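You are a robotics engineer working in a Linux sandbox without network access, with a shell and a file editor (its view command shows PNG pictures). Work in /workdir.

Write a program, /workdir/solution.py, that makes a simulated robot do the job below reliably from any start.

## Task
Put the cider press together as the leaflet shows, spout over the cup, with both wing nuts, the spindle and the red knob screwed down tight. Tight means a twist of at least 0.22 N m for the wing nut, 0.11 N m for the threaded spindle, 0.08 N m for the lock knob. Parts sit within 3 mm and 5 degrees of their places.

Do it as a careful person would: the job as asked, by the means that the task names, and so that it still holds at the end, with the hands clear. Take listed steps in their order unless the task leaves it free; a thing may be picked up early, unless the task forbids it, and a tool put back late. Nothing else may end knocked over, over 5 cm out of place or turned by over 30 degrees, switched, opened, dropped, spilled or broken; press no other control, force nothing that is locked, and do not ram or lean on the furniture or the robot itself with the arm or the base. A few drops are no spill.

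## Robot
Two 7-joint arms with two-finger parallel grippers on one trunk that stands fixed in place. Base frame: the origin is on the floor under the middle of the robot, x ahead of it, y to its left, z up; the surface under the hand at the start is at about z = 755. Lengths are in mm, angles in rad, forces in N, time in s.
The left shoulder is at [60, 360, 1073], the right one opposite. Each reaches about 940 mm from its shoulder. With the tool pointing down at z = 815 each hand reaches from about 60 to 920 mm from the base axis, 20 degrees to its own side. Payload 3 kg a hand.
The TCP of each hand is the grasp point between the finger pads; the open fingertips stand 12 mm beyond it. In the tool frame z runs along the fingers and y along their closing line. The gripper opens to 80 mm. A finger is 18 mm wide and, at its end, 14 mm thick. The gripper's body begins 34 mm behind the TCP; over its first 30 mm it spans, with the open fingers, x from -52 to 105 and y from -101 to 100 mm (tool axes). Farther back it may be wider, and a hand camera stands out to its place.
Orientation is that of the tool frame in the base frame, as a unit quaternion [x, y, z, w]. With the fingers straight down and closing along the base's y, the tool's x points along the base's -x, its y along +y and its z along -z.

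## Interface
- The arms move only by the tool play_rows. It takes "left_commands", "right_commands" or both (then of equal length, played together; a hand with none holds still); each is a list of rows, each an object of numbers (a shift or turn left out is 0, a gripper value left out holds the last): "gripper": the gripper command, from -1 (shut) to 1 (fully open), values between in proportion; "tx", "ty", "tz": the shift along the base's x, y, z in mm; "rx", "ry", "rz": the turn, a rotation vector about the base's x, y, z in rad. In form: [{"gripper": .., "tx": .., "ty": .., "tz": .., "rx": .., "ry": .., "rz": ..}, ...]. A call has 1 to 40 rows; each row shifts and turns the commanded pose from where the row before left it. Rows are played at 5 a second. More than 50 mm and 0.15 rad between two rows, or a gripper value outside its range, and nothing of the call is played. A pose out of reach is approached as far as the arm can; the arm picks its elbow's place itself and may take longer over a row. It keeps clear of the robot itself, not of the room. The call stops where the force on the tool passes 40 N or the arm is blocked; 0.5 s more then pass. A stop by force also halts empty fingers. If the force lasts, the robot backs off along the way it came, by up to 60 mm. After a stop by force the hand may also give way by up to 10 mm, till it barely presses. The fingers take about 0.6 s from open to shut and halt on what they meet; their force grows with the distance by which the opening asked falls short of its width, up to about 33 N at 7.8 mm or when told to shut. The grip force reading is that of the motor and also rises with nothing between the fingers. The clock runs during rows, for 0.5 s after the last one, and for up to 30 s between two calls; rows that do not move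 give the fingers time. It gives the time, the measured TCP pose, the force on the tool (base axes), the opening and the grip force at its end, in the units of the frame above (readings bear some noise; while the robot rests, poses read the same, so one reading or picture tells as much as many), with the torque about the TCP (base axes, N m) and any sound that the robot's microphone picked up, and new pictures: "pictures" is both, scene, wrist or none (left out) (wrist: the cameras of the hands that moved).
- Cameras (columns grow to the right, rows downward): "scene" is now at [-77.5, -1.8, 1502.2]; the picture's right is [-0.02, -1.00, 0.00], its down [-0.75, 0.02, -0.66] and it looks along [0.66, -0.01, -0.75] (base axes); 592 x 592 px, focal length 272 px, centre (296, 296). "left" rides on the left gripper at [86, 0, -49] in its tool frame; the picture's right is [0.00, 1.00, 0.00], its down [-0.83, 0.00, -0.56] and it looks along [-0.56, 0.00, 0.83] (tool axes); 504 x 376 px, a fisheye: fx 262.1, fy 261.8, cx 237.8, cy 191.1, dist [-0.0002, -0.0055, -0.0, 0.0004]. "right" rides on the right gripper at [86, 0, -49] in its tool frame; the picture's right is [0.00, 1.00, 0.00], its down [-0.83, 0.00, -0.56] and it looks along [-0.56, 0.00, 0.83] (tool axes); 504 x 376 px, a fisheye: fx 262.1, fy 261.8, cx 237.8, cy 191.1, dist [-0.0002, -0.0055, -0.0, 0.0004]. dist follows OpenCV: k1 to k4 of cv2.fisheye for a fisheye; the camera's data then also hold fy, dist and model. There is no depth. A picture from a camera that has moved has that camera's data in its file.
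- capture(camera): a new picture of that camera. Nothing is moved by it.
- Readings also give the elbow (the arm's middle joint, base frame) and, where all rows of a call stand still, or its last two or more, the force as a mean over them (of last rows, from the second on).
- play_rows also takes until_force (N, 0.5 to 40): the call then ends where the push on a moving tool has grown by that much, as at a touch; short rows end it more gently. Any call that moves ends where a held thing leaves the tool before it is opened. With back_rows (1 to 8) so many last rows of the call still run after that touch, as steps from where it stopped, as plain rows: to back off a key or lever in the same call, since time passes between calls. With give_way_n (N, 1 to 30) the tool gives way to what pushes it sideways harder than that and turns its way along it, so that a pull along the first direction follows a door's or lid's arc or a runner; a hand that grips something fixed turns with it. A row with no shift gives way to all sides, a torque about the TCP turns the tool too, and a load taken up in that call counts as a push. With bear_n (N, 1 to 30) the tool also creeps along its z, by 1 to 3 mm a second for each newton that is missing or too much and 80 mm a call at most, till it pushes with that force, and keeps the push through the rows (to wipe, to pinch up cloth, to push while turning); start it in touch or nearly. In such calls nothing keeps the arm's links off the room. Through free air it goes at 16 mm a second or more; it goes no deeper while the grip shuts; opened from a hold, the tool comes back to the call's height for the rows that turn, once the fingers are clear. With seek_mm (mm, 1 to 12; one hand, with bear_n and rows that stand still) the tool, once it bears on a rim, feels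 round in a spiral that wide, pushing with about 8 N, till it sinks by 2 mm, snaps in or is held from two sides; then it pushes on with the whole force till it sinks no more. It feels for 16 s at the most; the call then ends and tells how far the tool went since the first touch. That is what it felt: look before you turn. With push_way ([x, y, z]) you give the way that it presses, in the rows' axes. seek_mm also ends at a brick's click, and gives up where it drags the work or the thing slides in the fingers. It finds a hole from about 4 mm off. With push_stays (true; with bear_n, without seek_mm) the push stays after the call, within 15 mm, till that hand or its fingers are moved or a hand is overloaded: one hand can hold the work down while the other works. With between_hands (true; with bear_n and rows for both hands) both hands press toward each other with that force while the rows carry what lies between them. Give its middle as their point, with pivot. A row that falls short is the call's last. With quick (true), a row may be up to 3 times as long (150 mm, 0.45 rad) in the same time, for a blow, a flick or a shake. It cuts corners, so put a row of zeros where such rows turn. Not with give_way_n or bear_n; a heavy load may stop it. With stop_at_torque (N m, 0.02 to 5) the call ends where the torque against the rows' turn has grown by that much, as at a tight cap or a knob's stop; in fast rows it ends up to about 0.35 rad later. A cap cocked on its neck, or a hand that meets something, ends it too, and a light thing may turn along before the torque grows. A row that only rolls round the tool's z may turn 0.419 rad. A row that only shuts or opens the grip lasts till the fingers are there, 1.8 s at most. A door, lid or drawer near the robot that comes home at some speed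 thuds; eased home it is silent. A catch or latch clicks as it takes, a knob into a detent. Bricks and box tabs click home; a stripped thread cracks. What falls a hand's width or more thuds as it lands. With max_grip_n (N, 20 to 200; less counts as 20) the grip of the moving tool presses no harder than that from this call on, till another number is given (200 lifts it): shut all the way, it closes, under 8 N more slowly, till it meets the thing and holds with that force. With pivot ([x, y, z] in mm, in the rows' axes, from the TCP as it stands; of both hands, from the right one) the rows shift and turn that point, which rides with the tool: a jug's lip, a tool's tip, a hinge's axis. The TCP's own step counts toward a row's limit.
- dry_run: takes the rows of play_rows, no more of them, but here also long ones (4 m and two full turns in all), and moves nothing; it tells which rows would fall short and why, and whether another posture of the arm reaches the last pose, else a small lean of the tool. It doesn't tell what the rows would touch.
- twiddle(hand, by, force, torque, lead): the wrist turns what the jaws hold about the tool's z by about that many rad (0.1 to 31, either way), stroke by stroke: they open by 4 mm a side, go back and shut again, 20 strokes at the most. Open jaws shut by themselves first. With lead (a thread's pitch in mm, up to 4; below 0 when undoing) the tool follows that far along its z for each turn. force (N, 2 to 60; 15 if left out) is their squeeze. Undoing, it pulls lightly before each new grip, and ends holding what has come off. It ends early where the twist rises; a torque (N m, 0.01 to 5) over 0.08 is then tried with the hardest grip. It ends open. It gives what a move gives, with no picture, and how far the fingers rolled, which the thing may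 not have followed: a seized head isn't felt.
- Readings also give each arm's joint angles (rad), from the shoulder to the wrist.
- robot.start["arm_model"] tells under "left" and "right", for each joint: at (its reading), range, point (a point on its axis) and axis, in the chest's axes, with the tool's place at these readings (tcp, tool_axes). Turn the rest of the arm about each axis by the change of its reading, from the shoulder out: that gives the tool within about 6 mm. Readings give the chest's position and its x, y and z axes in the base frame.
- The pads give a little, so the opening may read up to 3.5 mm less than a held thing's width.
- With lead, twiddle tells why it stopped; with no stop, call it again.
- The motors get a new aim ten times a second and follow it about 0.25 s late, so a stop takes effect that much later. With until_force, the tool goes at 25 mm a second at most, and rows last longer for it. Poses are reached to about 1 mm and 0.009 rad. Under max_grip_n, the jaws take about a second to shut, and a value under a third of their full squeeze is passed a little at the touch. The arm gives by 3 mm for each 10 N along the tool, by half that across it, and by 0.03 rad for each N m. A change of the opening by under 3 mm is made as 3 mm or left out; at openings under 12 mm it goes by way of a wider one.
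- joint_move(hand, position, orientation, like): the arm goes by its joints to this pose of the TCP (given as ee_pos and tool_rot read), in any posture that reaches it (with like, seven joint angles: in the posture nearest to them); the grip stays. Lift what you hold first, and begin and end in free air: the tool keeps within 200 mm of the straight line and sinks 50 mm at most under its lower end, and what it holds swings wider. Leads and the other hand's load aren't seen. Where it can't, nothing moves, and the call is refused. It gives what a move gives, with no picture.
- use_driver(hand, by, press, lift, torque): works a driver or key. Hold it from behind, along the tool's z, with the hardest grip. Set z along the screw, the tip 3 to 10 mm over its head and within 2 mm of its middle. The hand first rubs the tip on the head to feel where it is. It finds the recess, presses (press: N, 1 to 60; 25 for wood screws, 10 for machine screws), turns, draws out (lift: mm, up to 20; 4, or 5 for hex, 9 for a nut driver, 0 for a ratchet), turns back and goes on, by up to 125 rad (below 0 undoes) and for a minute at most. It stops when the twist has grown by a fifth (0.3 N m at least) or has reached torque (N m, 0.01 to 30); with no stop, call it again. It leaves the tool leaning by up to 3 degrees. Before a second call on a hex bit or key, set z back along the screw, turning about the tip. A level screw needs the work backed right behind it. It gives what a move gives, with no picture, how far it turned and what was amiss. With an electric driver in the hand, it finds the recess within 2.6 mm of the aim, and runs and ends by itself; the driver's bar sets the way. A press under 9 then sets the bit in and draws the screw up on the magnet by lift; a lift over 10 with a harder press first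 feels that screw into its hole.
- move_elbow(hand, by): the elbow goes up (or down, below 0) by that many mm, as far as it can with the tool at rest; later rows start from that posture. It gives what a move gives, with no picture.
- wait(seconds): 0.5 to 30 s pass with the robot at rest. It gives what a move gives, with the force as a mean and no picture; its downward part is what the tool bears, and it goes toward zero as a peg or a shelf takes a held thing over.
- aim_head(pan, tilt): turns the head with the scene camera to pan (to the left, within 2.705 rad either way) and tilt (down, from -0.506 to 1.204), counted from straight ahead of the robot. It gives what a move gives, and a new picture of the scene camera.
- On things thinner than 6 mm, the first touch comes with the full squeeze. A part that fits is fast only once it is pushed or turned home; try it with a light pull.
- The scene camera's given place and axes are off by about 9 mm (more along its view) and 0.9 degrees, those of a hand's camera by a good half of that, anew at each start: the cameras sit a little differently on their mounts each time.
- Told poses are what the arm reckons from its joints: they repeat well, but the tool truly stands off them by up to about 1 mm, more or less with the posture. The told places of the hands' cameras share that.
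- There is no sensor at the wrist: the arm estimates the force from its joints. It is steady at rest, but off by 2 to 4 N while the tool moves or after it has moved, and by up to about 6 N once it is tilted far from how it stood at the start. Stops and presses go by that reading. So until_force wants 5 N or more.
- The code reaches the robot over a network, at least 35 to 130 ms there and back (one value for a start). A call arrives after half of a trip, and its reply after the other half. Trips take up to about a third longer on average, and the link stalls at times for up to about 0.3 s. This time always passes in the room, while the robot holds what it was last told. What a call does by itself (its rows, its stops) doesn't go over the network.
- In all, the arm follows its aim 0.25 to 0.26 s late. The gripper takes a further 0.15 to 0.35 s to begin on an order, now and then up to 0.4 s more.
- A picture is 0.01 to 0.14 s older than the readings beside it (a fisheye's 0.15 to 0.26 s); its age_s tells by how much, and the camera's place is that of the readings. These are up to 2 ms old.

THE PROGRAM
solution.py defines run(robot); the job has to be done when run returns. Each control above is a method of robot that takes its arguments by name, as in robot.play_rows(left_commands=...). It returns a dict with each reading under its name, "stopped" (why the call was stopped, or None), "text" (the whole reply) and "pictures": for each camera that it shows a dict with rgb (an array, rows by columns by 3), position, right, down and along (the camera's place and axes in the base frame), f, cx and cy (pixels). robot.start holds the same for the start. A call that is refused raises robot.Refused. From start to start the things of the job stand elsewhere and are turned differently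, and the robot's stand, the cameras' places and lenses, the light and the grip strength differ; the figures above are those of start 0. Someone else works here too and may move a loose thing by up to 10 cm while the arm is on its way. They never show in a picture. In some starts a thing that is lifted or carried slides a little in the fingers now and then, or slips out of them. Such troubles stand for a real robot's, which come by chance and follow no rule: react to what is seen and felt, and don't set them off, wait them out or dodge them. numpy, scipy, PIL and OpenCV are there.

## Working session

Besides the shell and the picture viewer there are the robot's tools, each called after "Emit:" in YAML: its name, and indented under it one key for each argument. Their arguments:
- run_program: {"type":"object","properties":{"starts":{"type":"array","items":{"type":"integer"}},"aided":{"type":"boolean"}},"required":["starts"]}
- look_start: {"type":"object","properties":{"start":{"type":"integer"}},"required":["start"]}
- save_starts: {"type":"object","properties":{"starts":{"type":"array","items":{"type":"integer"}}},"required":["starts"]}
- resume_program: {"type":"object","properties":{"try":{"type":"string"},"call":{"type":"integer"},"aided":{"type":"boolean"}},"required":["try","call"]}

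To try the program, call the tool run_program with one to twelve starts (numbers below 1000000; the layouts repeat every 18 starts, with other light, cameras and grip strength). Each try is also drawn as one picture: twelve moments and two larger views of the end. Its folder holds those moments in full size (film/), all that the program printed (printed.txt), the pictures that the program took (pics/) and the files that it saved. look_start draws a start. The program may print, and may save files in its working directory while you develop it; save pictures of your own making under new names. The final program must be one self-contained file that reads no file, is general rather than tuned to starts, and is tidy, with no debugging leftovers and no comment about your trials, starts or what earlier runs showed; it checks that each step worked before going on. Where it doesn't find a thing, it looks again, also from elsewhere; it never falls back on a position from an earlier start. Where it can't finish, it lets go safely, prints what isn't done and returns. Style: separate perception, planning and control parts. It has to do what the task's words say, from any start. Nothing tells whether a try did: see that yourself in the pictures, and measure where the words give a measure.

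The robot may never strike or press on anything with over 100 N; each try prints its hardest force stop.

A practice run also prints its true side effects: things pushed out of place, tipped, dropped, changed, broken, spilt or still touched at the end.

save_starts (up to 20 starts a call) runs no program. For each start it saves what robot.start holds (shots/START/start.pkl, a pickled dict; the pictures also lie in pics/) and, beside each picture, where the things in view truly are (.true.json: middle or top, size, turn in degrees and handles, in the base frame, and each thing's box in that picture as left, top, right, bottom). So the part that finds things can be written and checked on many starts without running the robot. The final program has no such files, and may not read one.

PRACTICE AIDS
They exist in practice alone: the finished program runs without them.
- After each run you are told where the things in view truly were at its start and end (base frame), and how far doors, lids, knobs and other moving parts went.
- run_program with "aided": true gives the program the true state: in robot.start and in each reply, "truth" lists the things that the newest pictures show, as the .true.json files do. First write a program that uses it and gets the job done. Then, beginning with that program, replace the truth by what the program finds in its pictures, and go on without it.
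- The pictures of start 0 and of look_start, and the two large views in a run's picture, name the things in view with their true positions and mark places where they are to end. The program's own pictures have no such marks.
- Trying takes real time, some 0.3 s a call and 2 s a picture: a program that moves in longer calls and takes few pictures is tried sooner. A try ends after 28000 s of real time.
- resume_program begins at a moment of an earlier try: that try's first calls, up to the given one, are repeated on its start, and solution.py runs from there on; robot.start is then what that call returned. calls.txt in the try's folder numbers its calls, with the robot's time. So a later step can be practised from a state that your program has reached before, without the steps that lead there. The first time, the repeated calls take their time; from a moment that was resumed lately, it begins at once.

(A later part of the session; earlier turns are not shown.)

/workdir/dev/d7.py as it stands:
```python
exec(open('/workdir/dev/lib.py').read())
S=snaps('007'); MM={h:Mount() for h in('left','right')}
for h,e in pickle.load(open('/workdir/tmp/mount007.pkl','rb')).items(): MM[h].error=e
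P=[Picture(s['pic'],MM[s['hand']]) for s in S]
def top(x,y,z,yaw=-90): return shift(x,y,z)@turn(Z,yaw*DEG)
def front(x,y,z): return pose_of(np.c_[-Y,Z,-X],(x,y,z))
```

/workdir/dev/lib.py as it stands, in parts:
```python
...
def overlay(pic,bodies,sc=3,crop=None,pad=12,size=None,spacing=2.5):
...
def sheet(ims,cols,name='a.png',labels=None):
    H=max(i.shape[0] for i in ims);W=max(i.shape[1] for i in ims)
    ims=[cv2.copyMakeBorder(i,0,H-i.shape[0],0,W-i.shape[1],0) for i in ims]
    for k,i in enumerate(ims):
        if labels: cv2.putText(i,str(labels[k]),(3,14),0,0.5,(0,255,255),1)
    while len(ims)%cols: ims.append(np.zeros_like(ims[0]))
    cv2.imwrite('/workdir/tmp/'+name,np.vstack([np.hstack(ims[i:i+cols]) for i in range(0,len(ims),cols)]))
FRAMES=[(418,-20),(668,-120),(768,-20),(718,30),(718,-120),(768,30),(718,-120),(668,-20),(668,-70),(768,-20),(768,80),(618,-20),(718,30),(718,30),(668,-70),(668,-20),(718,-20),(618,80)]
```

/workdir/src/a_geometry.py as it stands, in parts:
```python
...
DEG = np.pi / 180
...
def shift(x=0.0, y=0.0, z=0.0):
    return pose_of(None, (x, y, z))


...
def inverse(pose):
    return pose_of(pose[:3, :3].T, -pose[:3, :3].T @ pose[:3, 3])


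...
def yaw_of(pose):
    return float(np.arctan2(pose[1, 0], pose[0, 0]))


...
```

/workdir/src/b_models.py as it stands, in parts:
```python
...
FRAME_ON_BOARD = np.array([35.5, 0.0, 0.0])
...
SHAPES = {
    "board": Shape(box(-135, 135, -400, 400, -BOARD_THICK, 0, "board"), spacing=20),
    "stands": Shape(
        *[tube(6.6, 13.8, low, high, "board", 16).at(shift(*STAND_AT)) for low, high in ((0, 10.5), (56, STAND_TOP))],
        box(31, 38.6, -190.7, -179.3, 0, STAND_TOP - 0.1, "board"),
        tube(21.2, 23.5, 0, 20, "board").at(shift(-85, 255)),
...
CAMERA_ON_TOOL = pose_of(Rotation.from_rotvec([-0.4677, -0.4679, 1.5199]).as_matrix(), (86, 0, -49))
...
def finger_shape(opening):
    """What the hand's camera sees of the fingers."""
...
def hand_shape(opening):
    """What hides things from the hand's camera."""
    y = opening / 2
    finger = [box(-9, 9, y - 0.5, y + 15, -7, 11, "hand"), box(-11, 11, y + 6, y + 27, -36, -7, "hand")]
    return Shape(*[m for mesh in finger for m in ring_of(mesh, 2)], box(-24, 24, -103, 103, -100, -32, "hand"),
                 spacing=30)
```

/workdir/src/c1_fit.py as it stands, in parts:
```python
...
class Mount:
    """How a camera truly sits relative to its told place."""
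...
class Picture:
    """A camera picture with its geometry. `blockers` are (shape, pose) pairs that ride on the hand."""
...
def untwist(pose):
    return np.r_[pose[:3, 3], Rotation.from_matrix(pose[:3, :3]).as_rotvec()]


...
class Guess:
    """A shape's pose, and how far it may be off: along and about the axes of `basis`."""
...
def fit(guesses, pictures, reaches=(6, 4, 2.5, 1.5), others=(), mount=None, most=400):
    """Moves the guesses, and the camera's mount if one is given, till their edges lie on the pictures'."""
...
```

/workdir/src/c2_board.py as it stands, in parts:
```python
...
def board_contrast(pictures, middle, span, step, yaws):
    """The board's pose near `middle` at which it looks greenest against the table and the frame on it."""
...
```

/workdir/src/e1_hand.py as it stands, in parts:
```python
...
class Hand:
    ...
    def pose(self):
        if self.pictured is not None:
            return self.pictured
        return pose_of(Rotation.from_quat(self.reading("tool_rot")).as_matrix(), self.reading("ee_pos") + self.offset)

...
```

Emit:
run_program:
  starts: [1,2,4,5,6,7,8,12,13,15,16,17]
  aided: true

```text
start 1: the program ran to its end; ended at 90 s after 63 calls; force stops 0; side effects: none; picture: runs/023_start1/film.png
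truly, at the start (base frame, mm): enamel juice cup middle [563.0, 58.0, 787.0], turned 149.0 degrees; cup strainer middle [580.0, 135.0, 783.0], turned -90.0 degrees; spouted pan middle [712.0, 90.0, 786.0], turned -90.0 degrees; slatted cage middle [736.0, 234.0, 804.0], turned -49.0 degrees; pressing disc middle [563.0, 296.0, 782.0], turned 116.0 degrees; cross beam middle [770.0, -390.0, 790.0], turned -90.0 degrees; hand wheel middle [670.0, -435.0, 785.0], turned -90.0 degrees; wing nut middle [564.0, -282.0, 775.0], turned -153.0 degrees; wing nut middle [517.0, -183.0, 764.0], turned 4.0 degrees; threaded spindle middle [486.0, -265.0, 766.0], turned -178.0 degrees; lock knob middle [489.0, -328.0, 770.0], turned 129.0 degrees; press frame middle [668.0, -120.0, 877.0], turned -90.0 degrees
truly, at the end (base frame, mm): enamel juice cup middle [563.0, 58.0, 787.0], turned 149.0 degrees; cup strainer middle [580.0, 135.0, 783.0], turned -90.0 degrees; spouted pan middle [712.0, 90.0, 786.0], turned -90.0 degrees; slatted cage middle [736.0, 234.0, 804.0], turned -49.0 degrees; pressing disc middle [563.0, 296.0, 782.0], turned 116.0 degrees; cross beam middle [770.0, -390.0, 790.0], turned -90.0 degrees; hand wheel middle [670.0, -435.0, 785.0], turned -90.0 degrees; wing nut middle [564.0, -282.0, 775.0], turned -153.0 degrees; wing nut middle [517.0, -183.0, 764.0], turned 4.0 degrees; threaded spindle middle [486.0, -265.0, 766.0], turned -178.0 degrees; lock knob middle [489.0, -328.0, 770.0], turned 129.0 degrees; cider making board middle [665.0, -120.0, 793.0], turned -90.0 degrees; press frame middle [668.0, -120.0, 877.0], turned -90.0 degrees
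real 100.50271439552307 sim 89.7 cpu 2.925079855 20:06:05

start 2: the program ran to its end; ended at 91 s after 66 calls; force stops 0; side effects: none; picture: runs/023_start2/film.png
truly, at the start (base frame, mm): enamel juice cup middle [655.0, 159.0, 787.0], turned -78.0 degrees; cup strainer middle [680.0, 235.0, 783.0], turned -90.0 degrees; spouted pan middle [812.0, 190.0, 786.0], turned -90.0 degrees; slatted cage middle [861.0, 327.0, 804.0], turned -87.0 degrees; pressing disc middle [673.0, 358.0, 786.0], turned -147.0 degrees; cross beam middle [870.0, -290.0, 790.0], turned -90.0 degrees; hand wheel middle [770.0, -335.0, 785.0], turned -90.0 degrees; wing nut middle [735.0, -212.0, 775.0], turned -17.0 degrees; wing nut middle [578.0, -179.0, 763.0], turned 97.0 degrees; threaded spindle middle [785.0, -205.0, 819.0], turned -90.0 degrees; lock knob middle [613.0, -231.0, 769.0], turned -63.0 degrees; press frame middle [768.0, -20.0, 877.0], turned -90.0 degrees; cider making board middle [765.0, -20.0, 793.0], turned -90.0 degrees
truly, at the end (base frame, mm): enamel juice cup middle [655.0, 159.0, 787.0], turned -78.0 degrees; cup strainer middle [680.0, 235.0, 783.0], turned -90.0 degrees; spouted pan middle [812.0, 190.0, 786.0], turned -90.0 degrees; slatted cage middle [861.0, 327.0, 804.0], turned -87.0 degrees; pressing disc middle [673.0, 358.0, 786.0], turned -147.0 degrees; hand wheel middle [770.0, -335.0, 785.0], turned -90.0 degrees; wing nut middle [735.0, -212.0, 775.0], turned -17.0 degrees; wing nut middle [578.0, -179.0, 763.0], turned 97.0 degrees; threaded spindle middle [785.0, -205.0, 819.0], turned -90.0 degrees; lock knob middle [613.0, -231.0, 769.0], turned -63.0 degrees; cider making board middle [765.0,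 -20.0, 793.0], turned -90.0 degrees; press frame middle [768.0, -20.0, 877.0], turned -90.0 degrees
real 113.69773387908936 sim 90.8 cpu 2.653384269 20:05:33

start 4: the program ran to its end; ended at 97 s after 65 calls; force stops 0; side effects: none; picture: runs/023_start4/film.png
truly, at the start (base frame, mm): enamel juice cup middle [630.0, 45.0, 787.0], turned -90.0 degrees; cup strainer middle [555.0, 118.0, 769.0], turned -158.0 degrees; spouted pan middle [762.0, 90.0, 786.0], turned -90.0 degrees; slatted cage middle [794.0, 237.0, 804.0], turned -161.0 degrees; pressing disc middle [584.0, 242.0, 786.0], turned 122.0 degrees; cross beam middle [820.0, -390.0, 790.0], turned -90.0 degrees; hand wheel middle [720.0, -435.0, 785.0], turned -90.0 degrees; wing nut middle [554.0, -237.0, 763.0], turned 177.0 degrees; wing nut middle [556.0, -453.0, 763.0], turned 109.0 degrees; threaded spindle middle [684.0, -287.0, 778.0], turned -103.0 degrees; lock knob middle [591.0, -174.0, 782.0], turned 131.0 degrees; press frame middle [718.0, -120.0, 877.0], turned -90.0 degrees; cider making board middle [715.0, -120.0, 793.0], turned -90.0 degrees
truly, at the end (base frame, mm): enamel juice cup middle [630.0, 45.0, 787.0], turned -90.0 degrees; cup strainer middle [555.0, 118.0, 769.0], turned -158.0 degrees; spouted pan middle [762.0, 90.0, 786.0], turned -90.0 degrees; slatted cage middle [794.0, 237.0, 804.0], turned -161.0 degrees; pressing disc middle [584.0, 242.0, 786.0], turned 122.0 degrees; cross beam middle [820.0, -390.0, 790.0], turned -90.0 degrees; hand wheel middle [720.0, -435.0, 785.0], turned -90.0 degrees; wing nut middle [554.0, -237.0, 763.0], turned 177.0 degrees; wing nut middle [556.0, -453.0, 763.0], turned 109.0 degrees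; threaded spindle middle [684.0, -287.0, 778.0], turned -103.0 degrees; lock knob middle [591.0, -174.0, 782.0], turned 131.0 degrees; press frame middle [718.0, -120.0, 877.0], turned -90.0 degrees; cider making board middle [715.0, -120.0, 793.0], turned -90.0 degrees
real 129.6014142036438 sim 96.9 cpu 2.496135616 20:05:06

start 5: the program ran to its end; ended at 83 s after 64 calls; force stops 0; side effects: none; picture: runs/023_start5/film.png
truly, at the start (base frame, mm): enamel juice cup middle [654.0, 198.0, 787.0], turned -78.0 degrees; cup strainer middle [680.0, 285.0, 783.0], turned -90.0 degrees; spouted pan middle [812.0, 240.0, 786.0], turned -90.0 degrees; slatted cage middle [866.0, 376.0, 804.0], turned -69.0 degrees; pressing disc middle [685.0, 419.0, 786.0], turned 88.0 degrees; cross beam middle [870.0, -240.0, 790.0], turned -90.0 degrees; hand wheel middle [770.0, -285.0, 785.0], turned -90.0 degrees; wing nut middle [649.0, -134.0, 775.0], turned -101.0 degrees; wing nut middle [581.0, -233.0, 763.0], turned -100.0 degrees; threaded spindle middle [765.0, -153.0, 782.0], turned -162.0 degrees; lock knob middle [670.0, -260.0, 782.0], turned -90.0 degrees; press frame middle [768.0, 30.0, 877.0], turned -90.0 degrees; cider making board middle [765.0, 30.0, 793.0], turned -90.0 degrees
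truly, at the end (base frame, mm): enamel juice cup middle [654.0, 198.0, 787.0], turned -78.0 degrees; cup strainer middle [680.0, 285.0, 783.0], turned -90.0 degrees; spouted pan middle [812.0, 240.0, 786.0], turned -90.0 degrees; slatted cage middle [866.0, 376.0, 804.0], turned -69.0 degrees; pressing disc middle [685.0, 419.0, 786.0], turned 88.0 degrees; cross beam middle [870.0, -240.0, 790.0], turned -90.0 degrees; hand wheel middle [770.0, -285.0, 785.0], turned -90.0 degrees; wing nut middle [649.0, -134.0, 775.0], turned -101.0 degrees; wing nut middle [581.0, -233.0, 763.0], turned -100.0 degrees; threaded spindle middle [765.0, -153.0, 782.0], turned -162.0 degrees; lock knob middle [670.0, -260.0, 782.0], turned -90.0 degrees; cider making board middle [765.0, 30.0, 793.0], turned -90.0 degrees; press frame middle [768.0, 30.0, 877.0], turned -90.0 degrees
real 111.9810402393341 sim 83.0 cpu 2.508455404 20:05:30

start 6: the program ran to its end; ended at 83 s after 59 calls; force stops 0; side effects: none; picture: runs/023_start6/film.png
truly, at the start (base frame, mm): enamel juice cup middle [630.0, 45.0, 787.0], turned -90.0 degrees; cup strainer middle [630.0, 135.0, 783.0], turned -90.0 degrees; spouted pan middle [762.0, 90.0, 786.0], turned -90.0 degrees; slatted cage middle [799.0, 247.0, 804.0], turned 161.0 degrees; pressing disc middle [563.0, 270.0, 782.0], turned 78.0 degrees; cross beam middle [820.0, -390.0, 790.0], turned -90.0 degrees; hand wheel middle [720.0, -435.0, 785.0], turned -90.0 degrees; wing nut middle [593.0, -265.0, 775.0], turned -70.0 degrees; wing nut middle [687.0, -274.0, 775.0], turned 101.0 degrees; threaded spindle middle [727.0, -278.0, 778.0], turned -173.0 degrees; lock knob middle [557.0, -174.0, 770.0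], turned -174.0 degrees; press frame middle [718.0, -120.0, 877.0], turned -90.0 degrees; cider making board middle [715.0, -120.0, 793.0], turned -90.0 degrees
truly, at the end (base frame, mm): enamel juice cup middle [630.0, 45.0, 787.0], turned -90.0 degrees; cup strainer middle [630.0, 135.0, 783.0], turned -90.0 degrees; spouted pan middle [762.0, 90.0, 786.0], turned -90.0 degrees; slatted cage middle [799.0, 247.0, 804.0], turned 161.0 degrees; pressing disc middle [563.0, 270.0, 782.0], turned 78.0 degrees; cross beam middle [820.0, -390.0, 790.0], turned -90.0 degrees; hand wheel middle [720.0, -435.0, 785.0], turned -90.0 degrees; wing nut middle [593.0, -265.0, 775.0], turned -70.0 degrees; wing nut middle [687.0, -274.0, 775.0], turned 101.0 degrees; threaded spindle middle [727.0, -278.0, 778.0], turned -173.0 degrees; lock knob middle [557.0, -174.0, 770.0], turned -174.0 degrees; cider making board middle [715.0, -120.0, 793.0], turned -90.0 degrees; press frame middle [718.0, -120.0, 877.0], turned -90.0 degrees
real 105.61936330795288 sim 83.0 cpu 2.662221721 20:05:26

start 7: the program ran to its end; ended at 87 s after 63 calls; force stops 0; side effects: none; picture: runs/023_start7/film.png
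truly, at the start (base frame, mm): enamel juice cup middle [580.0, 145.0, 787.0], turned -90.0 degrees; cup strainer middle [513.0, 240.0, 769.0], turned -12.0 degrees; spouted pan middle [712.0, 190.0, 786.0], turned -90.0 degrees; slatted cage middle [752.0, 335.0, 804.0], turned 163.0 degrees; pressing disc middle [604.0, 347.0, 786.0], turned -128.0 degrees; cross beam middle [770.0, -290.0, 790.0], turned -90.0 degrees; hand wheel middle [670.0, -335.0, 785.0], turned -90.0 degrees; wing nut middle [496.0, -112.0, 763.0], turned -13.0 degrees; wing nut middle [543.0, -185.0, 775.0], turned -172.0 degrees; threaded spindle middle [590.0, -212.0, 778.0], turned 112.0 degrees; lock knob middle [510.0, -253.0, 770.0], turned 44.0 degrees; press frame middle [668.0, -20.0, 877.0], turned -90.0 degrees; cider making board middle [665.0, -20.0, 793.0], turned -90.0 degrees
truly, at the end (base frame, mm): enamel juice cup middle [580.0, 145.0, 787.0], turned -90.0 degrees; cup strainer middle [513.0, 240.0, 769.0], turned -12.0 degrees; spouted pan middle [712.0, 190.0, 786.0], turned -90.0 degrees; slatted cage middle [752.0, 335.0, 804.0], turned 163.0 degrees; pressing disc middle [604.0, 347.0, 786.0], turned -128.0 degrees; cross beam middle [770.0, -290.0, 790.0], turned -90.0 degrees; hand wheel middle [670.0, -335.0, 785.0], turned -90.0 degrees; wing nut middle [496.0, -112.0, 763.0], turned -13.0 degrees; wing nut middle [543.0, -185.0, 775.0], turned -172.0 degrees; threaded spindle middle [590.0, -212.0, 778.0], turned 112.0 degrees; lock knob middle [510.0, -253.0, 770.0], turned 44.0 degrees; cider making board middle [665.0, -20.0, 793.0], turned -90.0 degrees; press frame middle [668.0, -20.0, 877.0], turned -90.0 degrees
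real 99.04951095581055 sim 87.1 cpu 2.847470629 20:06:04

start 8: the program ran to its end; ended at 94 s after 66 calls; force stops 0; side effects: none; picture: runs/023_start8/film.png
truly, at the start (base frame, mm): enamel juice cup middle [580.0, 95.0, 787.0], turned -90.0 degrees; cup strainer middle [502.0, 166.0, 769.0], turned 7.0 degrees; spouted pan middle [712.0, 140.0, 786.0], turned -90.0 degrees; slatted cage middle [756.0, 272.0, 804.0], turned -76.0 degrees; pressing disc middle [628.0, 292.0, 786.0], turned -146.0 degrees; cross beam middle [770.0, -340.0, 790.0], turned -90.0 degrees; hand wheel middle [670.0, -385.0, 785.0], turned -90.0 degrees; wing nut middle [506.0, -152.0, 763.0], turned -132.0 degrees; wing nut middle [491.0, -291.0, 763.0], turned -59.0 degrees; threaded spindle middle [608.0, -241.0, 778.0], turned -155.0 degrees; lock knob middle [560.0, -264.0, 782.0], turned -17.0 degrees; press frame middle [668.0, -70.0, 877.0], turned -90.0 degrees; cider making board middle [665.0, -70.0, 793.0], turned -90.0 degrees
truly, at the end (base frame, mm): enamel juice cup middle [580.0, 95.0, 787.0], turned -90.0 degrees; cup strainer middle [502.0, 166.0, 769.0], turned 7.0 degrees; spouted pan middle [712.0, 140.0, 786.0], turned -90.0 degrees; slatted cage middle [756.0, 272.0, 804.0], turned -76.0 degrees; pressing disc middle [628.0, 292.0, 786.0], turned -146.0 degrees; cross beam middle [770.0, -340.0, 790.0], turned -90.0 degrees; hand wheel middle [670.0, -385.0, 785.0], turned -90.0 degrees; wing nut middle [506.0, -152.0, 763.0], turned -132.0 degrees; wing nut middle [491.0, -291.0, 763.0], turned -59.0 degrees; threaded spindle middle [608.0, -241.0, 778.0], turned -155.0 degrees; lock knob middle [560.0, -264.0, 782.0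], turned -17.0 degrees; cider making board middle [665.0, -70.0, 793.0], turned -90.0 degrees; press frame middle [668.0, -70.0, 877.0], turned -90.0 degrees
real 124.42883372306824 sim 94.0 cpu 2.512911852 20:05:01

start 12: the program ran to its end; ended at 86 s after 64 calls; force stops 0; side effects: none; picture: runs/023_start12/film.png
truly, at the start (base frame, mm): enamel juice cup middle [639.0, 208.0, 787.0], turned 87.0 degrees; cup strainer middle [548.0, 106.0, 769.0], turned -122.0 degrees; spouted pan middle [762.0, 240.0, 786.0], turned -90.0 degrees; slatted cage middle [770.0, 365.0, 804.0], turned -90.0 degrees; pressing disc middle [564.0, 376.0, 782.0], turned -159.0 degrees; cross beam middle [820.0, -240.0, 790.0], turned -90.0 degrees; hand wheel middle [720.0, -285.0, 785.0], turned -90.0 degrees; wing nut middle [574.0, -24.0, 765.0], turned 55.0 degrees; wing nut middle [555.0, -103.0, 763.0], turned -154.0 degrees; threaded spindle middle [664.0, -143.0, 778.0], turned 16.0 degrees; lock knob middle [552.0, -180.0, 770.0], turned 48.0 degrees; press frame middle [718.0, 30.0, 877.0], turned -90.0 degrees; cider making board middle [715.0, 30.0, 793.0], turned -90.0 degrees
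truly, at the end (base frame, mm): enamel juice cup middle [639.0, 208.0, 787.0], turned 87.0 degrees; cup strainer middle [548.0, 106.0, 769.0], turned -122.0 degrees; spouted pan middle [762.0, 240.0, 786.0], turned -90.0 degrees; slatted cage middle [770.0, 365.0, 804.0], turned -90.0 degrees; pressing disc middle [564.0, 376.0, 782.0], turned -159.0 degrees; cross beam middle [820.0, -240.0, 790.0], turned -90.0 degrees; hand wheel middle [720.0, -285.0, 785.0], turned -90.0 degrees; wing nut middle [574.0, -24.0, 765.0], turned 55.0 degrees; wing nut middle [555.0, -103.0, 763.0], turned -154.0 degrees; threaded spindle middle [664.0, -143.0, 778.0], turned 16.0 degrees; lock knob middle [552.0, -180.0, 770.0], turned 48.0 degrees; cider making board middle [715.0, 30.0, 793.0], turned -90.0 degrees; press frame middle [718.0, 30.0, 877.0], turned -90.0 degrees
real 120.02105188369751 sim 86.0 cpu 2.497265403 20:05:00

start 13: the program ran to its end; ended at 94 s after 69 calls; force stops 0; side effects: none; picture: runs/023_start13/film.png
truly, at the start (base frame, mm): enamel juice cup middle [630.0, 195.0, 787.0], turned -90.0 degrees; cup strainer middle [555.0, 290.0, 768.0], turned 112.0 degrees; spouted pan middle [762.0, 240.0, 786.0], turned -90.0 degrees; slatted cage middle [814.0, 416.0, 804.0], turned 176.0 degrees; pressing disc middle [592.0, 419.0, 786.0], turned 176.0 degrees; cross beam middle [820.0, -240.0, 790.0], turned -90.0 degrees; hand wheel middle [720.0, -285.0, 785.0], turned -90.0 degrees; wing nut middle [536.0, -38.0, 763.0], turned -123.0 degrees; wing nut middle [776.0, -130.0, 775.0], turned 92.0 degrees; threaded spindle middle [703.0, -127.0, 778.0], turned -11.0 degrees; lock knob middle [537.0, -150.0, 770.0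], turned -54.0 degrees; press frame middle [718.0, 30.0, 877.0], turned -90.0 degrees; cider making board middle [715.0, 30.0, 793.0], turned -90.0 degrees
truly, at the end (base frame, mm): enamel juice cup middle [630.0, 195.0, 787.0], turned -90.0 degrees; cup strainer middle [555.0, 290.0, 768.0], turned 112.0 degrees; spouted pan middle [762.0, 240.0, 786.0], turned -90.0 degrees; slatted cage middle [814.0, 416.0, 804.0], turned 176.0 degrees; pressing disc middle [592.0, 419.0, 786.0], turned 176.0 degrees; cross beam middle [820.0, -240.0, 790.0], turned -90.0 degrees; hand wheel middle [720.0, -285.0, 785.0], turned -90.0 degrees; wing nut middle [536.0, -38.0, 763.0], turned -123.0 degrees; threaded spindle middle [703.0, -127.0, 778.0], turned -11.0 degrees; lock knob middle [537.0, -150.0, 770.0], turned -54.0 degrees; cider making board middle [715.0, 30.0, 793.0], turned -90.0 degrees; press frame middle [718.0, 30.0, 877.0], turned -90.0 degrees
real 108.17204403877258 sim 93.8 cpu 3.340657492 20:06:14

start 15: the program ran to its end; ended at 96 s after 66 calls; force stops 0; side effects: none; picture: runs/023_start15/film.png
truly, at the start (base frame, mm): enamel juice cup middle [580.0, 145.0, 787.0], turned -90.0 degrees; cup strainer middle [506.0, 272.0, 769.0], turned 80.0 degrees; spouted pan middle [712.0, 190.0, 786.0], turned -90.0 degrees; slatted cage middle [720.0, 315.0, 804.0], turned -90.0 degrees; pressing disc middle [551.0, 368.0, 786.0], turned -91.0 degrees; cross beam middle [770.0, -290.0, 790.0], turned -90.0 degrees; hand wheel middle [670.0, -335.0, 785.0], turned -90.0 degrees; wing nut middle [534.0, -68.0, 775.0], turned 2.0 degrees; wing nut middle [509.0, -365.0, 763.0], turned -88.0 degrees; threaded spindle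 middle [645.0, -175.0, 780.0], turned 34.0 degrees; lock knob middle [500.0, -294.0, 770.0], turned 37.0 degrees; press frame middle [668.0, -20.0, 877.0], turned -90.0 degrees; cider making board middle [665.0, -20.0, 793.0], turned -90.0 degrees
truly, at the end (base frame, mm): enamel juice cup middle [580.0, 145.0, 787.0], turned -90.0 degrees; cup strainer middle [506.0, 272.0, 769.0], turned 80.0 degrees; spouted pan middle [712.0, 190.0, 786.0], turned -90.0 degrees; slatted cage middle [720.0, 315.0, 804.0], turned -90.0 degrees; pressing disc middle [551.0, 368.0, 786.0], turned -91.0 degrees; cross beam middle [770.0, -290.0, 790.0], turned -90.0 degrees; hand wheel middle [670.0, -335.0, 785.0], turned -90.0 degrees; wing nut middle [534.0, -68.0, 775.0], turned 2.0 degrees; wing nut middle [509.0, -365.0, 763.0], turned -88.0 degrees; threaded spindle middle [645.0, -175.0, 780.0], turned 34.0 degrees; lock knob middle [500.0, -294.0, 770.0], turned 37.0 degrees; cider making board middle [665.0, -20.0, 793.0], turned -90.0 degrees; press frame middle [668.0, -20.0, 877.0], turned -90.0 degrees
real 114.92975521087646 sim 95.6 cpu 2.773282941 20:05:38

start 16: the program ran to its end; ended at 92 s after 67 calls; force stops 0; side effects: none; picture: runs/023_start16/film.png
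truly, at the start (base frame, mm): enamel juice cup middle [630.0, 145.0, 787.0], turned -90.0 degrees; cup strainer middle [556.0, 256.0, 769.0], turned 53.0 degrees; spouted pan middle [762.0, 190.0, 786.0], turned -90.0 degrees; slatted cage middle [829.0, 340.0, 804.0], turned 129.0 degrees; pressing disc middle [653.0, 367.0, 786.0], turned 96.0 degrees; cross beam middle [820.0, -290.0, 790.0], turned -90.0 degrees; hand wheel middle [720.0, -335.0, 785.0], turned -90.0 degrees; wing nut middle [753.0, -175.0, 775.0], turned 94.0 degrees; wing nut middle [679.0, -208.0, 775.0], turned 147.0 degrees; threaded spindle middle [570.0, -207.0, 771.0], turned -138.0 degrees; lock knob middle [581.0, -114.0, 782.0], turned -12.0 degrees; press frame middle [718.0, -20.0, 877.0], turned -90.0 degrees; cider making board middle [715.0, -20.0, 793.0], turned -90.0 degrees
truly, at the end (base frame, mm): enamel juice cup middle [630.0, 145.0, 787.0], turned -90.0 degrees; cup strainer middle [556.0, 256.0, 769.0], turned 53.0 degrees; spouted pan middle [762.0, 190.0, 786.0], turned -90.0 degrees; slatted cage middle [829.0, 340.0, 804.0], turned 129.0 degrees; pressing disc middle [653.0, 367.0, 786.0], turned 96.0 degrees; cross beam middle [820.0, -290.0, 790.0], turned -90.0 degrees; hand wheel middle [720.0, -335.0, 785.0], turned -90.0 degrees; wing nut middle [753.0, -175.0, 775.0], turned 94.0 degrees; wing nut middle [679.0, -208.0, 775.0], turned 147.0 degrees; threaded spindle middle [570.0, -207.0, 771.0], turned -138.0 degrees; lock knob middle [581.0, -114.0, 782.0], turned -12.0 degrees; cider making board middle [715.0, -20.0, 793.0], turned -90.0 degrees; press frame middle [718.0, -20.0, 877.0], turned -90.0 degrees
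real 124.44733738899231 sim 92.2 cpu 2.73255656 20:05:00

start 17: the program ran to its end; ended at 97 s after 68 calls; force stops 0; side effects: none; picture: runs/023_start17/film.png
truly, at the start (base frame, mm): enamel juice cup middle [530.0, 245.0, 787.0], turned -90.0 degrees; cup strainer middle [451.0, 61.0, 769.0], turned -23.0 degrees; spouted pan middle [662.0, 290.0, 786.0], turned -90.0 degrees; slatted cage middle [728.0, 459.0, 804.0], turned -136.0 degrees; pressing disc middle [517.0, 422.0, 786.0], turned -18.0 degrees; cross beam middle [720.0, -190.0, 790.0], turned -90.0 degrees; hand wheel middle [620.0, -235.0, 785.0], turned -90.0 degrees; wing nut middle [443.0, -173.0, 763.0], turned -33.0 degrees; wing nut middle [505.0, -83.0, 775.0], turned 43.0 degrees; threaded spindle middle [663.0, -103.0, 778.0], turned -26.0 degrees; lock knob middle [447.0, -83.0, 770.0], turned 18.0 degrees; press frame middle [618.0, 80.0, 877.0], turned -90.0 degrees; cider making board middle [615.0, 80.0, 793.0], turned -90.0 degrees
truly, at the end (base frame, mm): enamel juice cup middle [530.0, 245.0, 787.0], turned -90.0 degrees; cup strainer middle [451.0, 61.0, 769.0], turned -23.0 degrees; spouted pan middle [662.0, 290.0, 786.0], turned -90.0 degrees; slatted cage middle [728.0, 459.0, 804.0], turned -136.0 degrees; pressing disc middle [517.0, 422.0, 786.0], turned -18.0 degrees; cross beam middle [720.0, -190.0, 790.0], turned -90.0 degrees; hand wheel middle [620.0, -235.0, 785.0], turned -90.0 degrees; wing nut middle [443.0, -173.0, 763.0], turned -33.0 degrees; wing nut middle [505.0, -83.0, 775.0], turned 43.0 degrees; threaded spindle middle [663.0, -103.0, 778.0], turned -26.0 degrees; lock knob middle [447.0, -83.0, 770.0],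 turned 18.0 degrees; cider making board middle [615.0, 80.0, 793.0], turned -90.0 degrees; press frame middle [618.0, 80.0, 877.0], turned -90.0 degrees
real 107.46881747245789 sim 97.1 cpu 3.270681283 20:06:15
```

```bash
cd /workdir; cat >> dev/lib.py <<'E'
def dataset(n):
    d=[x for x in glob.glob(f'/workdir/runs/02[23]_start{n}')][0]
    S=[pickle.load(open(f,'rb')) for f in sorted(glob.glob(d+'/snap_*.pkl'))]
    M={'left':Mount(),'right':Mount()}; P=[]; tr={}
    for s in S:
        p=Picture(s['pic'],M[s['hand']]); p.side=s['hand']; p.tag=s['tag']; p.tool=p.told@inverse(CAMERA_ON_TOOL); p.opening=s['read'][s['hand']+'_opening']
        p.blockers=[(hand_shape(p.opening),p.tool)]; P.append(p)
        for t in s['truth'] or []: tr[(t['name'],tuple(t['centre']))]=t
    return M,P,list(tr.values())
RUNS=[0,1,2,4,5,6,7,8,10,12,13,14,15,16,17]
E
cat > dev/t2.py <<'E'
import sys; sys.path.insert(0,'/workdir/dev')
from lib import *
out={}
for n in map(int,sys.argv[1:]) if len(sys.argv)>1 else RUNS:
    M,P,tr=dataset(n); t=time.time()
    for side in M:
        pics=[p for p in P if p.side==side and p.tag=='survey']
        B,s=board_contrast(pics,(FRAMES[n][0]+20,FRAMES[n][1]-25,767),54,6,np.arange(-4,5,1)*DEG)
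        gb=Guess(SHAPES['board'],B,(10,10,2,.001,.001,.03)); gf=Guess(SHAPES['frame'],B@shift(*FRAME_ON_BOARD),(10,10,2,.001,.001,.03))
        fit([gb,gf],pics,(12,9,6,4,3,2,1.5),mount=M[side])
        e1=untwist(M[side].error)*(1,1,1,1000,1000,1000); f1=gf.pose[:3,3]-(FRAMES[n][0]+32.5,FRAMES[n][1],767)
        fs=[Guess(finger_shape(p.opening),p.tool,(.2,.2,.2,.001,.001,.001),p.tool,p) for p in pics[:2]]
        for p in pics: p.keep=p.blockers; p.blockers=[]
        M2=Mount(); M2.error=M[side].error.copy()
        fit([gb,gf]+fs,pics,(5,3,2,1.5),mount=M[side])
        for p in pics: p.blockers=p.keep
        e2=untwist(M[side].error)*(1,1,1,1000,1000,1000)
        print(n,side[0],np.round(e1,1),np.round(f1,1),'| d',np.round(e2-e1,1),np.round(gf.pose[:3,3]-(FRAMES[n][0]+32.5,FRAMES[n][1],767),1),'%.2f'%(yaw_of(gf.pose)/DEG),np.round(gb.pose[:3,3]-gf.pose[:3,3],1))
        out[n,side]=(M[side].error,gb.pose,gf.pose)
print(time.time()-t)
pickle.dump(out,open('/workdir/tmp/cal.pkl','wb'))
E
python3 dev/t2.py
```

```text
0 l [-0.2 -5.7 -6.  -1.9  1.1 -7.1] [ 0.9 -1.3 -0.1] | d [-0.5  1.1 -0.1  2.   1.1 -0.6] [ 1.  -1.1  0.5] 0.00 [-35.3  -0.1  -2.1]
0 r [ 2.2 -6.9 -0.9  1.6  1.5  1.6] [ 0.9  1.2 -0.7] | d [-0.7  1.3  0.4  3.1  1.8 -1.4] [ 0.6  0.9 -0.6] -0.13 [-35.6  -0.   -2.1]
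1 l [-0.4 -3.5 -2.5 -3.5  0.9 -5.8] [ 0.5 -2.1 -1.3] | d [-0.5  1.7 -1.3  2.   1.2 -1.4] [ 0.4 -1.9  0.6] 0.05 [-35.   -0.6  -2.2]
1 r [ -0.5   2.  -13.2   3.4  -2.6   4.2] [-2.1  0.   0.2] | d [ 0.2  0.9  0.5  2.  -0.4  0.7] [-1.9 -0.2  0.2] -0.05 [-35.6   0.6  -1.9]
2 l [-2.8  2.8 -4.1 -6.1 -5.5 -5.9] [-0.5 -1.2 -0.4] | d [-0.3  0.8  0.5  2.   0.8 -0.9] [-0.4 -0.8 -0.3] -0.09 [-35.2  -0.1  -1.9]
2 r [  1.   -0.9 -13.5  -7.2  -6.2 -14.8] [ 0.  -0.6 -0.8] | d [ 0.1  1.1  0.6  2.7 -0.2 -1.1] [-0.2 -0.6 -1.2] -0.09 [-35.1  -0.2  -1.7]
4 l [-3.6  5.9 -5.6 -0.3  3.   5.9] [ 0.6 -0.1  0.1] | d [ 0.   1.2  0.1  2.2  0.1 -0.7] [0.6 0.3 0.7] 0.16 [-35.   -0.4  -2.1]
4 r [ 1.1  0.4  5.2 14.1  9.7  4.3] [ 0.6 -0.9  0.6] | d [ 0.1  0.5  0.8  1.8 -0.1 -0.1] [ 0.6 -1.1 -0.1] 0.10 [-35.3   0.1  -2.3]
5 l [-0.3  5.7  4.7 -9.6 -0.9 -9.2] [-0.7 -0.1 -0.5] | d [-0.3  1.7 -0.3  2.9  0.7 -0.6] [-0.7  0.2  0.3] -0.22 [-35.3  -0.   -1.3]
5 r [ 0.6 -0.5  3.7  0.2 -4.7  2.5] [ 0.7 -0.  -0.9] | d [ 0.   0.8 -0.4  1.2  0.1 -0.9] [ 0.5  0.1 -0.4] 0.04 [-35.3  -0.3  -1.8]
6 l [-5.   2.2 -2.7  2.8 -0.5 -1. ] [-1.4  0.7 -1.9] | d [-0.7  1.6 -0.2  3.   1.8 -1.4] [-1.2  1.1 -1. ] 0.01 [-35.2   0.2  -1.7]
6 r [ 2.7 -3.4 -2.   1.5 12.7 -4.7] [0.6 1.9 0.4] | d [ 0.  -0.   0.8  0.8 -0.1  0.8] [ 0.7  1.7 -0.4] -0.03 [-35.5   0.3  -1.7]
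7 l [ 1.5 -2.4  3.1  3.  -9.3 -4.4] [-0.  -0.3 -0.8] | d [-0.4  1.7 -0.2  3.2  1.  -0.8] [-0.   0.   0.2] -0.06 [-35.1   0.1  -1.9]
7 r [-4.6 -0.3  1.9  4.7  3.5  3. ] [ 0.4  0.8 -0.2] | d [-0.7  0.7  0.1  1.5  1.6 -1.4] [0.2 0.6 0.2] -0.16 [-35.6   0.3  -2. ]
8 l [ 4.   7.9  4.  -3.   7.5 -2.6] [-1.5 -1.3 -0. ] | d [ 0.  -0.3  1.1  0.4  0.1 -0.2] [-1.5 -1.1 -1. ] -0.20 [-35.2   0.8  -1.5]
8 r [-3.5  1.8  0.6 -0.3  2.5 -3.2] [-0.1  2.4 -0.1] | d [-0.6  0.3  0.4  0.8  1.2 -0.7] [-0.3  2.2 -0.1] -0.06 [-35.7   0.8  -1.7]
10 l [ 3.4 -3.4 -7.6  7.7 -4.2  3.8] [ 0.1 -0.  -1.6] | d [-0.   1.8 -0.9  2.5  0.2 -0.9] [0.  0.2 0.1] 0.16 [-35.3  -0.3  -1.9]
10 r [ 0.2 -5.2 -9.5 -3.8 -1.8  4.7] [-0.2 -0.6 -1. ] | d [-0.3  1.4 -0.   2.6  0.6 -0.4] [-0.3 -0.8 -0.5] -0.12 [-35.6  -0.2  -1.6]
12 l [-1.2  2.7 -8.1  4.8 -3.6 -1.3] [-0.2 -0.1 -1. ] | d [ 0.4  1.9 -0.   3.6 -0.9  0.1] [-0.3  0.1 -0.4] -0.01 [-35.3   0.3  -1.9]
12 r [ 6.5  3.1 10.3  1.2 -1.2 -1.4] [-0.1 -0.4 -0.3] | d [ 0.   1.   0.   1.8 -0.1  0.5] [-0.1 -0.5 -0. ] -0.02 [-35.4   0.5  -1.2]
13 l [ 2.3 -2.8 -0.5 -3.9  1.6 -6.2] [ 0.1  0.2 -0.7] | d [-0.1  1.6  0.1  3.1  0.4 -0.8] [ 0.1  0.6 -0.2] -0.00 [-35.4   0.1  -0.9]
13 r [  1.9  -5.1  -6.1   2.3   2.7 -11.8] [-0.2 -1.1 -0.8] | d [-0.2  0.9 -0.7  1.2  0.4 -1.8] [-0.5 -1.1 -0.2] 0.02 [-35.6   0.2  -1.2]
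14 l [ 1.4  0.8 -4.9  2.7 -5.2  0.6] [-0.6 -0.5 -0.8] | d [ 0.   1.3  0.3  2.8 -0.  -0.2] [-0.7 -0.3 -0.6] -0.03 [-35.4   0.5  -1.3]
14 r [-5.1  2.  -5.8 -2.3 -8.4  1.4] [-0.3  1.1  0.8] | d [-0.5  0.5  0.3  1.2  1.2 -0.8] [-0.6  0.9  0.9] -0.14 [-35.6   0.9  -1.9]
15 l [ 7.6 -1.4 -4.5  1.3  3.5 -2.8] [-0.1 -0.3 -1.4] | d [ 0.3  2.  -0.5  3.2 -0.8  0.5] [-0.3 -0.2 -0.2] -0.13 [-35.1   0.1  -2. ]
15 r [ 5.6  2.1  1.7 -2.8  1.3  1.3] [ 0.1 -1.4 -1.7] | d [-0.5  1.4 -0.6  2.1  1.1 -3.1] [-0.5 -1.3 -0.4] 0.03 [-35.5  -0.4  -1.9]
16 l [ 0.1 -5.8 -4.6 -7.7 -2.2 -1.8] [ 0.   0.  -0.6] | d [ 0.2  1.4 -0.   2.6 -0.4 -0.2] [-0.   0.2 -0.1] -0.04 [-35.1   0.2  -2. ]
16 r [ -3.   -2.   -0.9   5.2  12.2 -15.8] [0.2 0.4 1.6] | d [-0.  -0.5  1.8  0.7 -0.   1.7] [ 0.6 -0.  -0.2] 0.11 [-35.3   0.1  -2.1]
17 l [ -0.6  -1.1 -11.8   5.1   0.1  -5.2] [-0.3  0.8  0.5] | d [-0.5  0.1  1.3  1.4  1.3  0.3] [-0.5  1.  -0.6] 0.01 [-35.6   0.1  -1.5]
17 r [ 1.5 -0.8  0.3 -1.5  4.1  6.5] [ 0.9 -0.7  1.1] | d [-0.3  0.5  1.4  2.2  0.8 -0.2] [ 0.7 -1.1  0.4] -0.14 [-35.7   0.6  -1.7]
2.4258365631103516
```

```bash
cd /workdir; cat > dev/t3.py <<'E'
import sys; sys.path.insert(0,'/workdir/dev')
from lib import *
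cal=pickle.load(open('/workdir/tmp/cal.pkl','rb')); ims=[]
for n in (4,12):
    M,P,tr=dataset(n)
    for side in M: M[side].error=cal[n,side][0]
    p=[p for p in P if p.side=='left'][3]; p.blockers=[]
    im=overlay(p,[(finger_shape(p.opening),p.tool)],sc=5,spacing=3)
    ims.append(im[:600,400:1000])
    ims.append(cv2.resize(p.rgb[::-1,::-1,::-1],None,fx=5,fy=5,interpolation=cv2.INTER_CUBIC)[:600,400:1000])
sheet(ims,2)
E
python3 dev/t3.py
```

```text
(no output)
```

View /workdir/tmp/a.png

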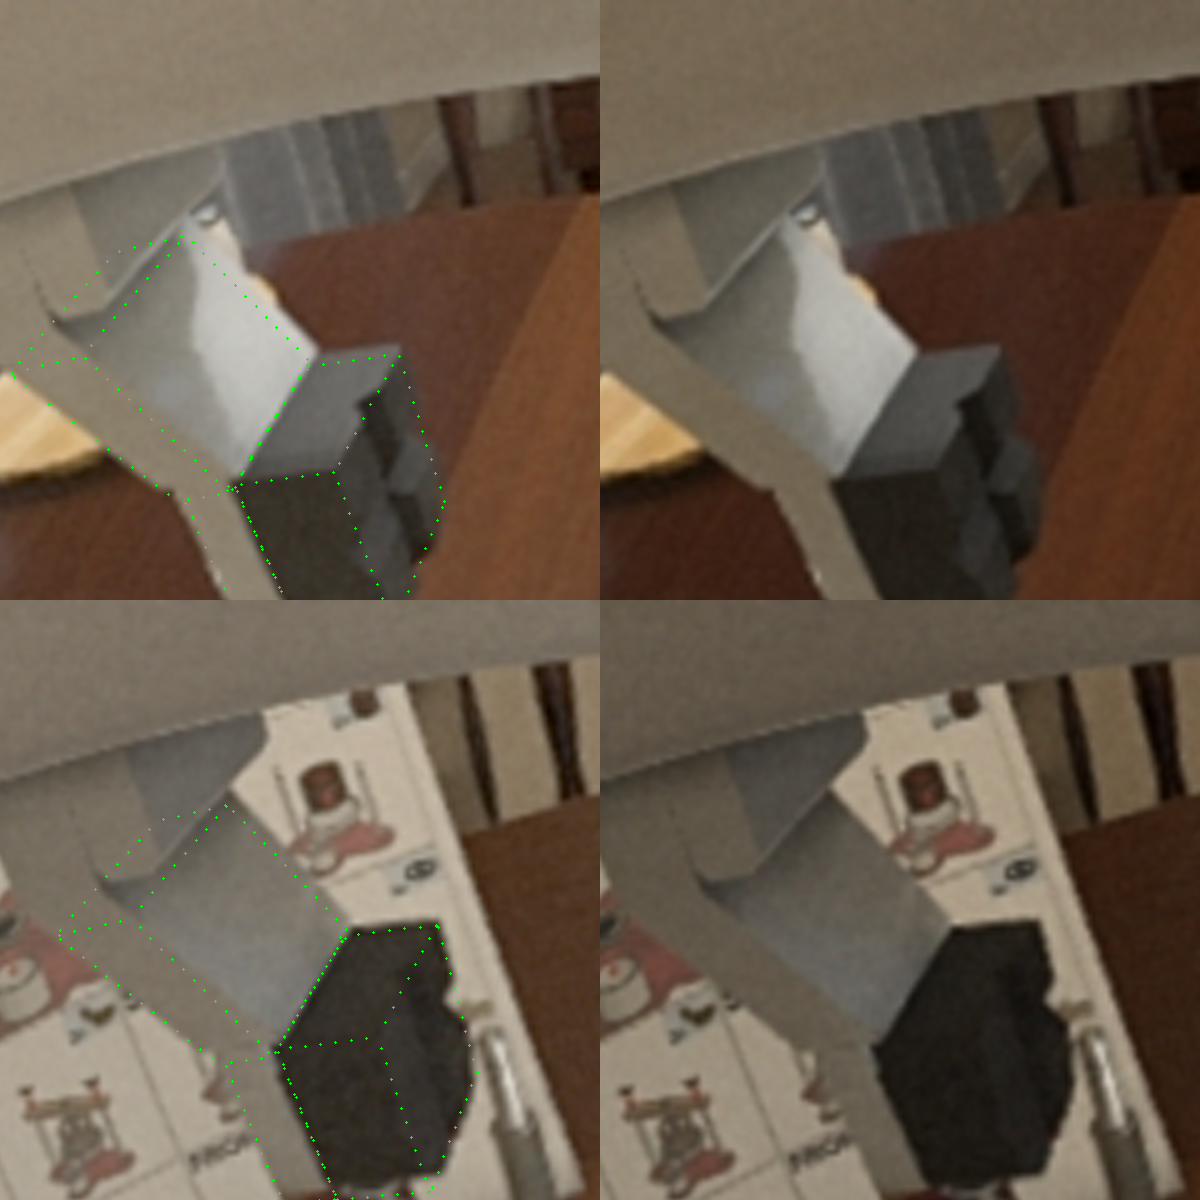

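```bash
cd /workdir; sed -n 1,76p dev/tune.py | cut -c1-220 | tail -42
```

```text
def build(n,p): return Shape(*eval(source(n,p)),spacing=8)
def lying(x,y,z,dirdeg,tilt,mid): return shift(x,y,z)@turn(Z,dirdeg*DEG)@turn(Y,tilt*DEG)@turn(Z,np.pi/2)@shift(0,0,-mid)
REST=(3,3,1,.003,.003,.1); FREE=(3,3,1,.1,.1,.1)
OBJ=[('board',shift(615,-20,767),(1,1,.3,.001,.001,.005)),('frame',shift(651,-20,767),REST),('beam',shift(720,-290,775),(1,1,.3,.003,.003,.01)),('wheel',shift(620,-335,779)@turn(Z,-np.pi/2),(1,1,.3,.003,.003,.1)),
 ('cup',shift(530,145,767),REST),('strainer',shift(456,232,755),FREE),('pan',shift(676,190,773),REST),('cage',shift(699,358,767),REST),
 ('disc',lying(473,368,785,135,20,19),FREE),('nut',lying(453,-199,763.5,137,90,10.5),FREE),('nut',lying(438,-262,763.5,64,90,10.5),FREE),('knob',shift(484,-143,767),REST),('spindle',lying(580,-187,778,-142,83,50),FREE)]
try: PAR,POSES=pickle.load(open('/workdir/tmp/tune.pkl','rb'))
except FileNotFoundError: PAR,POSES={n:params(n) for n in M},[o[1] for o in OBJ]
SH={n:build(n,PAR[n]) for n in M}
HANDBOX=Shape(*[box(-10.5,10.5,y0,y1,-8,13,'x') for y0,y1 in((39,56),(-56,-39))],*[box(-12,12,y0,y1,-36,-6,'x') for y0,y1 in((46,68),(-68,-46))],box(-22,22,-102,102,-100,-34,'x'))
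for s,p in zip(S,P): p.blockers=[(HANDBOX,pose_of(s['pose'][1],s['pose'][0]))]
def views(k,lim=420):
    n=OBJ[k][0]; c=carry(POSES[k],SH[n].middle)
    return [p for p in P if n=='board' or (p.inside(p.project(c),20) and norm(p.eye-c)<(lim if SH[n].radius>40 else 260))]
def others(k): return [(SH[o[0]],POSES[j]) for j,o in enumerate(OBJ) if j!=k]
def tune(k,reach=2):
    n=OBJ[k][0]; p=PAR[n]; keys=list(p); V=views(k); oth=others(k)
    g=Guess(SH[n],POSES[k],OBJ[k][2]); g.first=OBJ[k][1]
    fit([g],V,(reach*2,reach),oth); POSES[k]=g.pose
    alt=[build(n,{**p,q:p[q]+.3}) for q in keys]
    A=[];B=[];W=[]
    for v in V:
        pts,d,_=visible_edges(SH[n],g.pose,v,oth,most=900)
        if len(pts)<5: continue
        off,w,J,_=edge_equations(g,v,pts,d,reach); uv,nn=edge_normals(v,g.pose,pts,d)
        cols=[]
        for a in alt:
            # nearest point on the changed shape's edges
            E=a.edges; e=E[:,1]-E[:,0]; t=np.clip(((pts[:,None]-E[:,0])*e).sum(-1)/(e*e).sum(-1),0,1); Q=E[:,0]+t[...,None]*e
            j=np.argmin(norm(Q-pts[:,None])+5*(1-abs(d@unit(e).T)),1); q=Q[np.arange(len(pts)),j]
            cols.append(((v.project(carry(g.pose,q))-uv)*nn).sum(1)/.3)
        A.append(np.c_[J,np.array(cols).T]);B.append(off);W.append(w)
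    A,B,W=map(np.concatenate,(A,B,W))
    H=A.T@(A*W[:,None]); lam=np.r_[1/np.array(OBJ[k][2])**2*30,np.full(len(keys),3.)]
    st=np.linalg.solve(H+np.diag(lam),A.T@(W*B))
    for q,s in zip(keys,st[6:]): p[q]+=float(np.clip(s*1.3,-1.5,1.5))
    POSES[k]=g.basis@twist(st[:6])@inverse(g.basis)@g.pose
    SH[n]=build(n,p)
    return np.mean(W*(0.5+.25*reach)**2)
def save(): pickle.dump((PAR,POSES),open('/workdir/tmp/tune.pkl','wb'))
def show(items,cols,name='a.png',size=330):
    sheet([overlay(P[i],[(SH[OBJ[k][0]],POSES[k])],crop=0,size=size,spacing=4) for k,i in items],cols,name)
```

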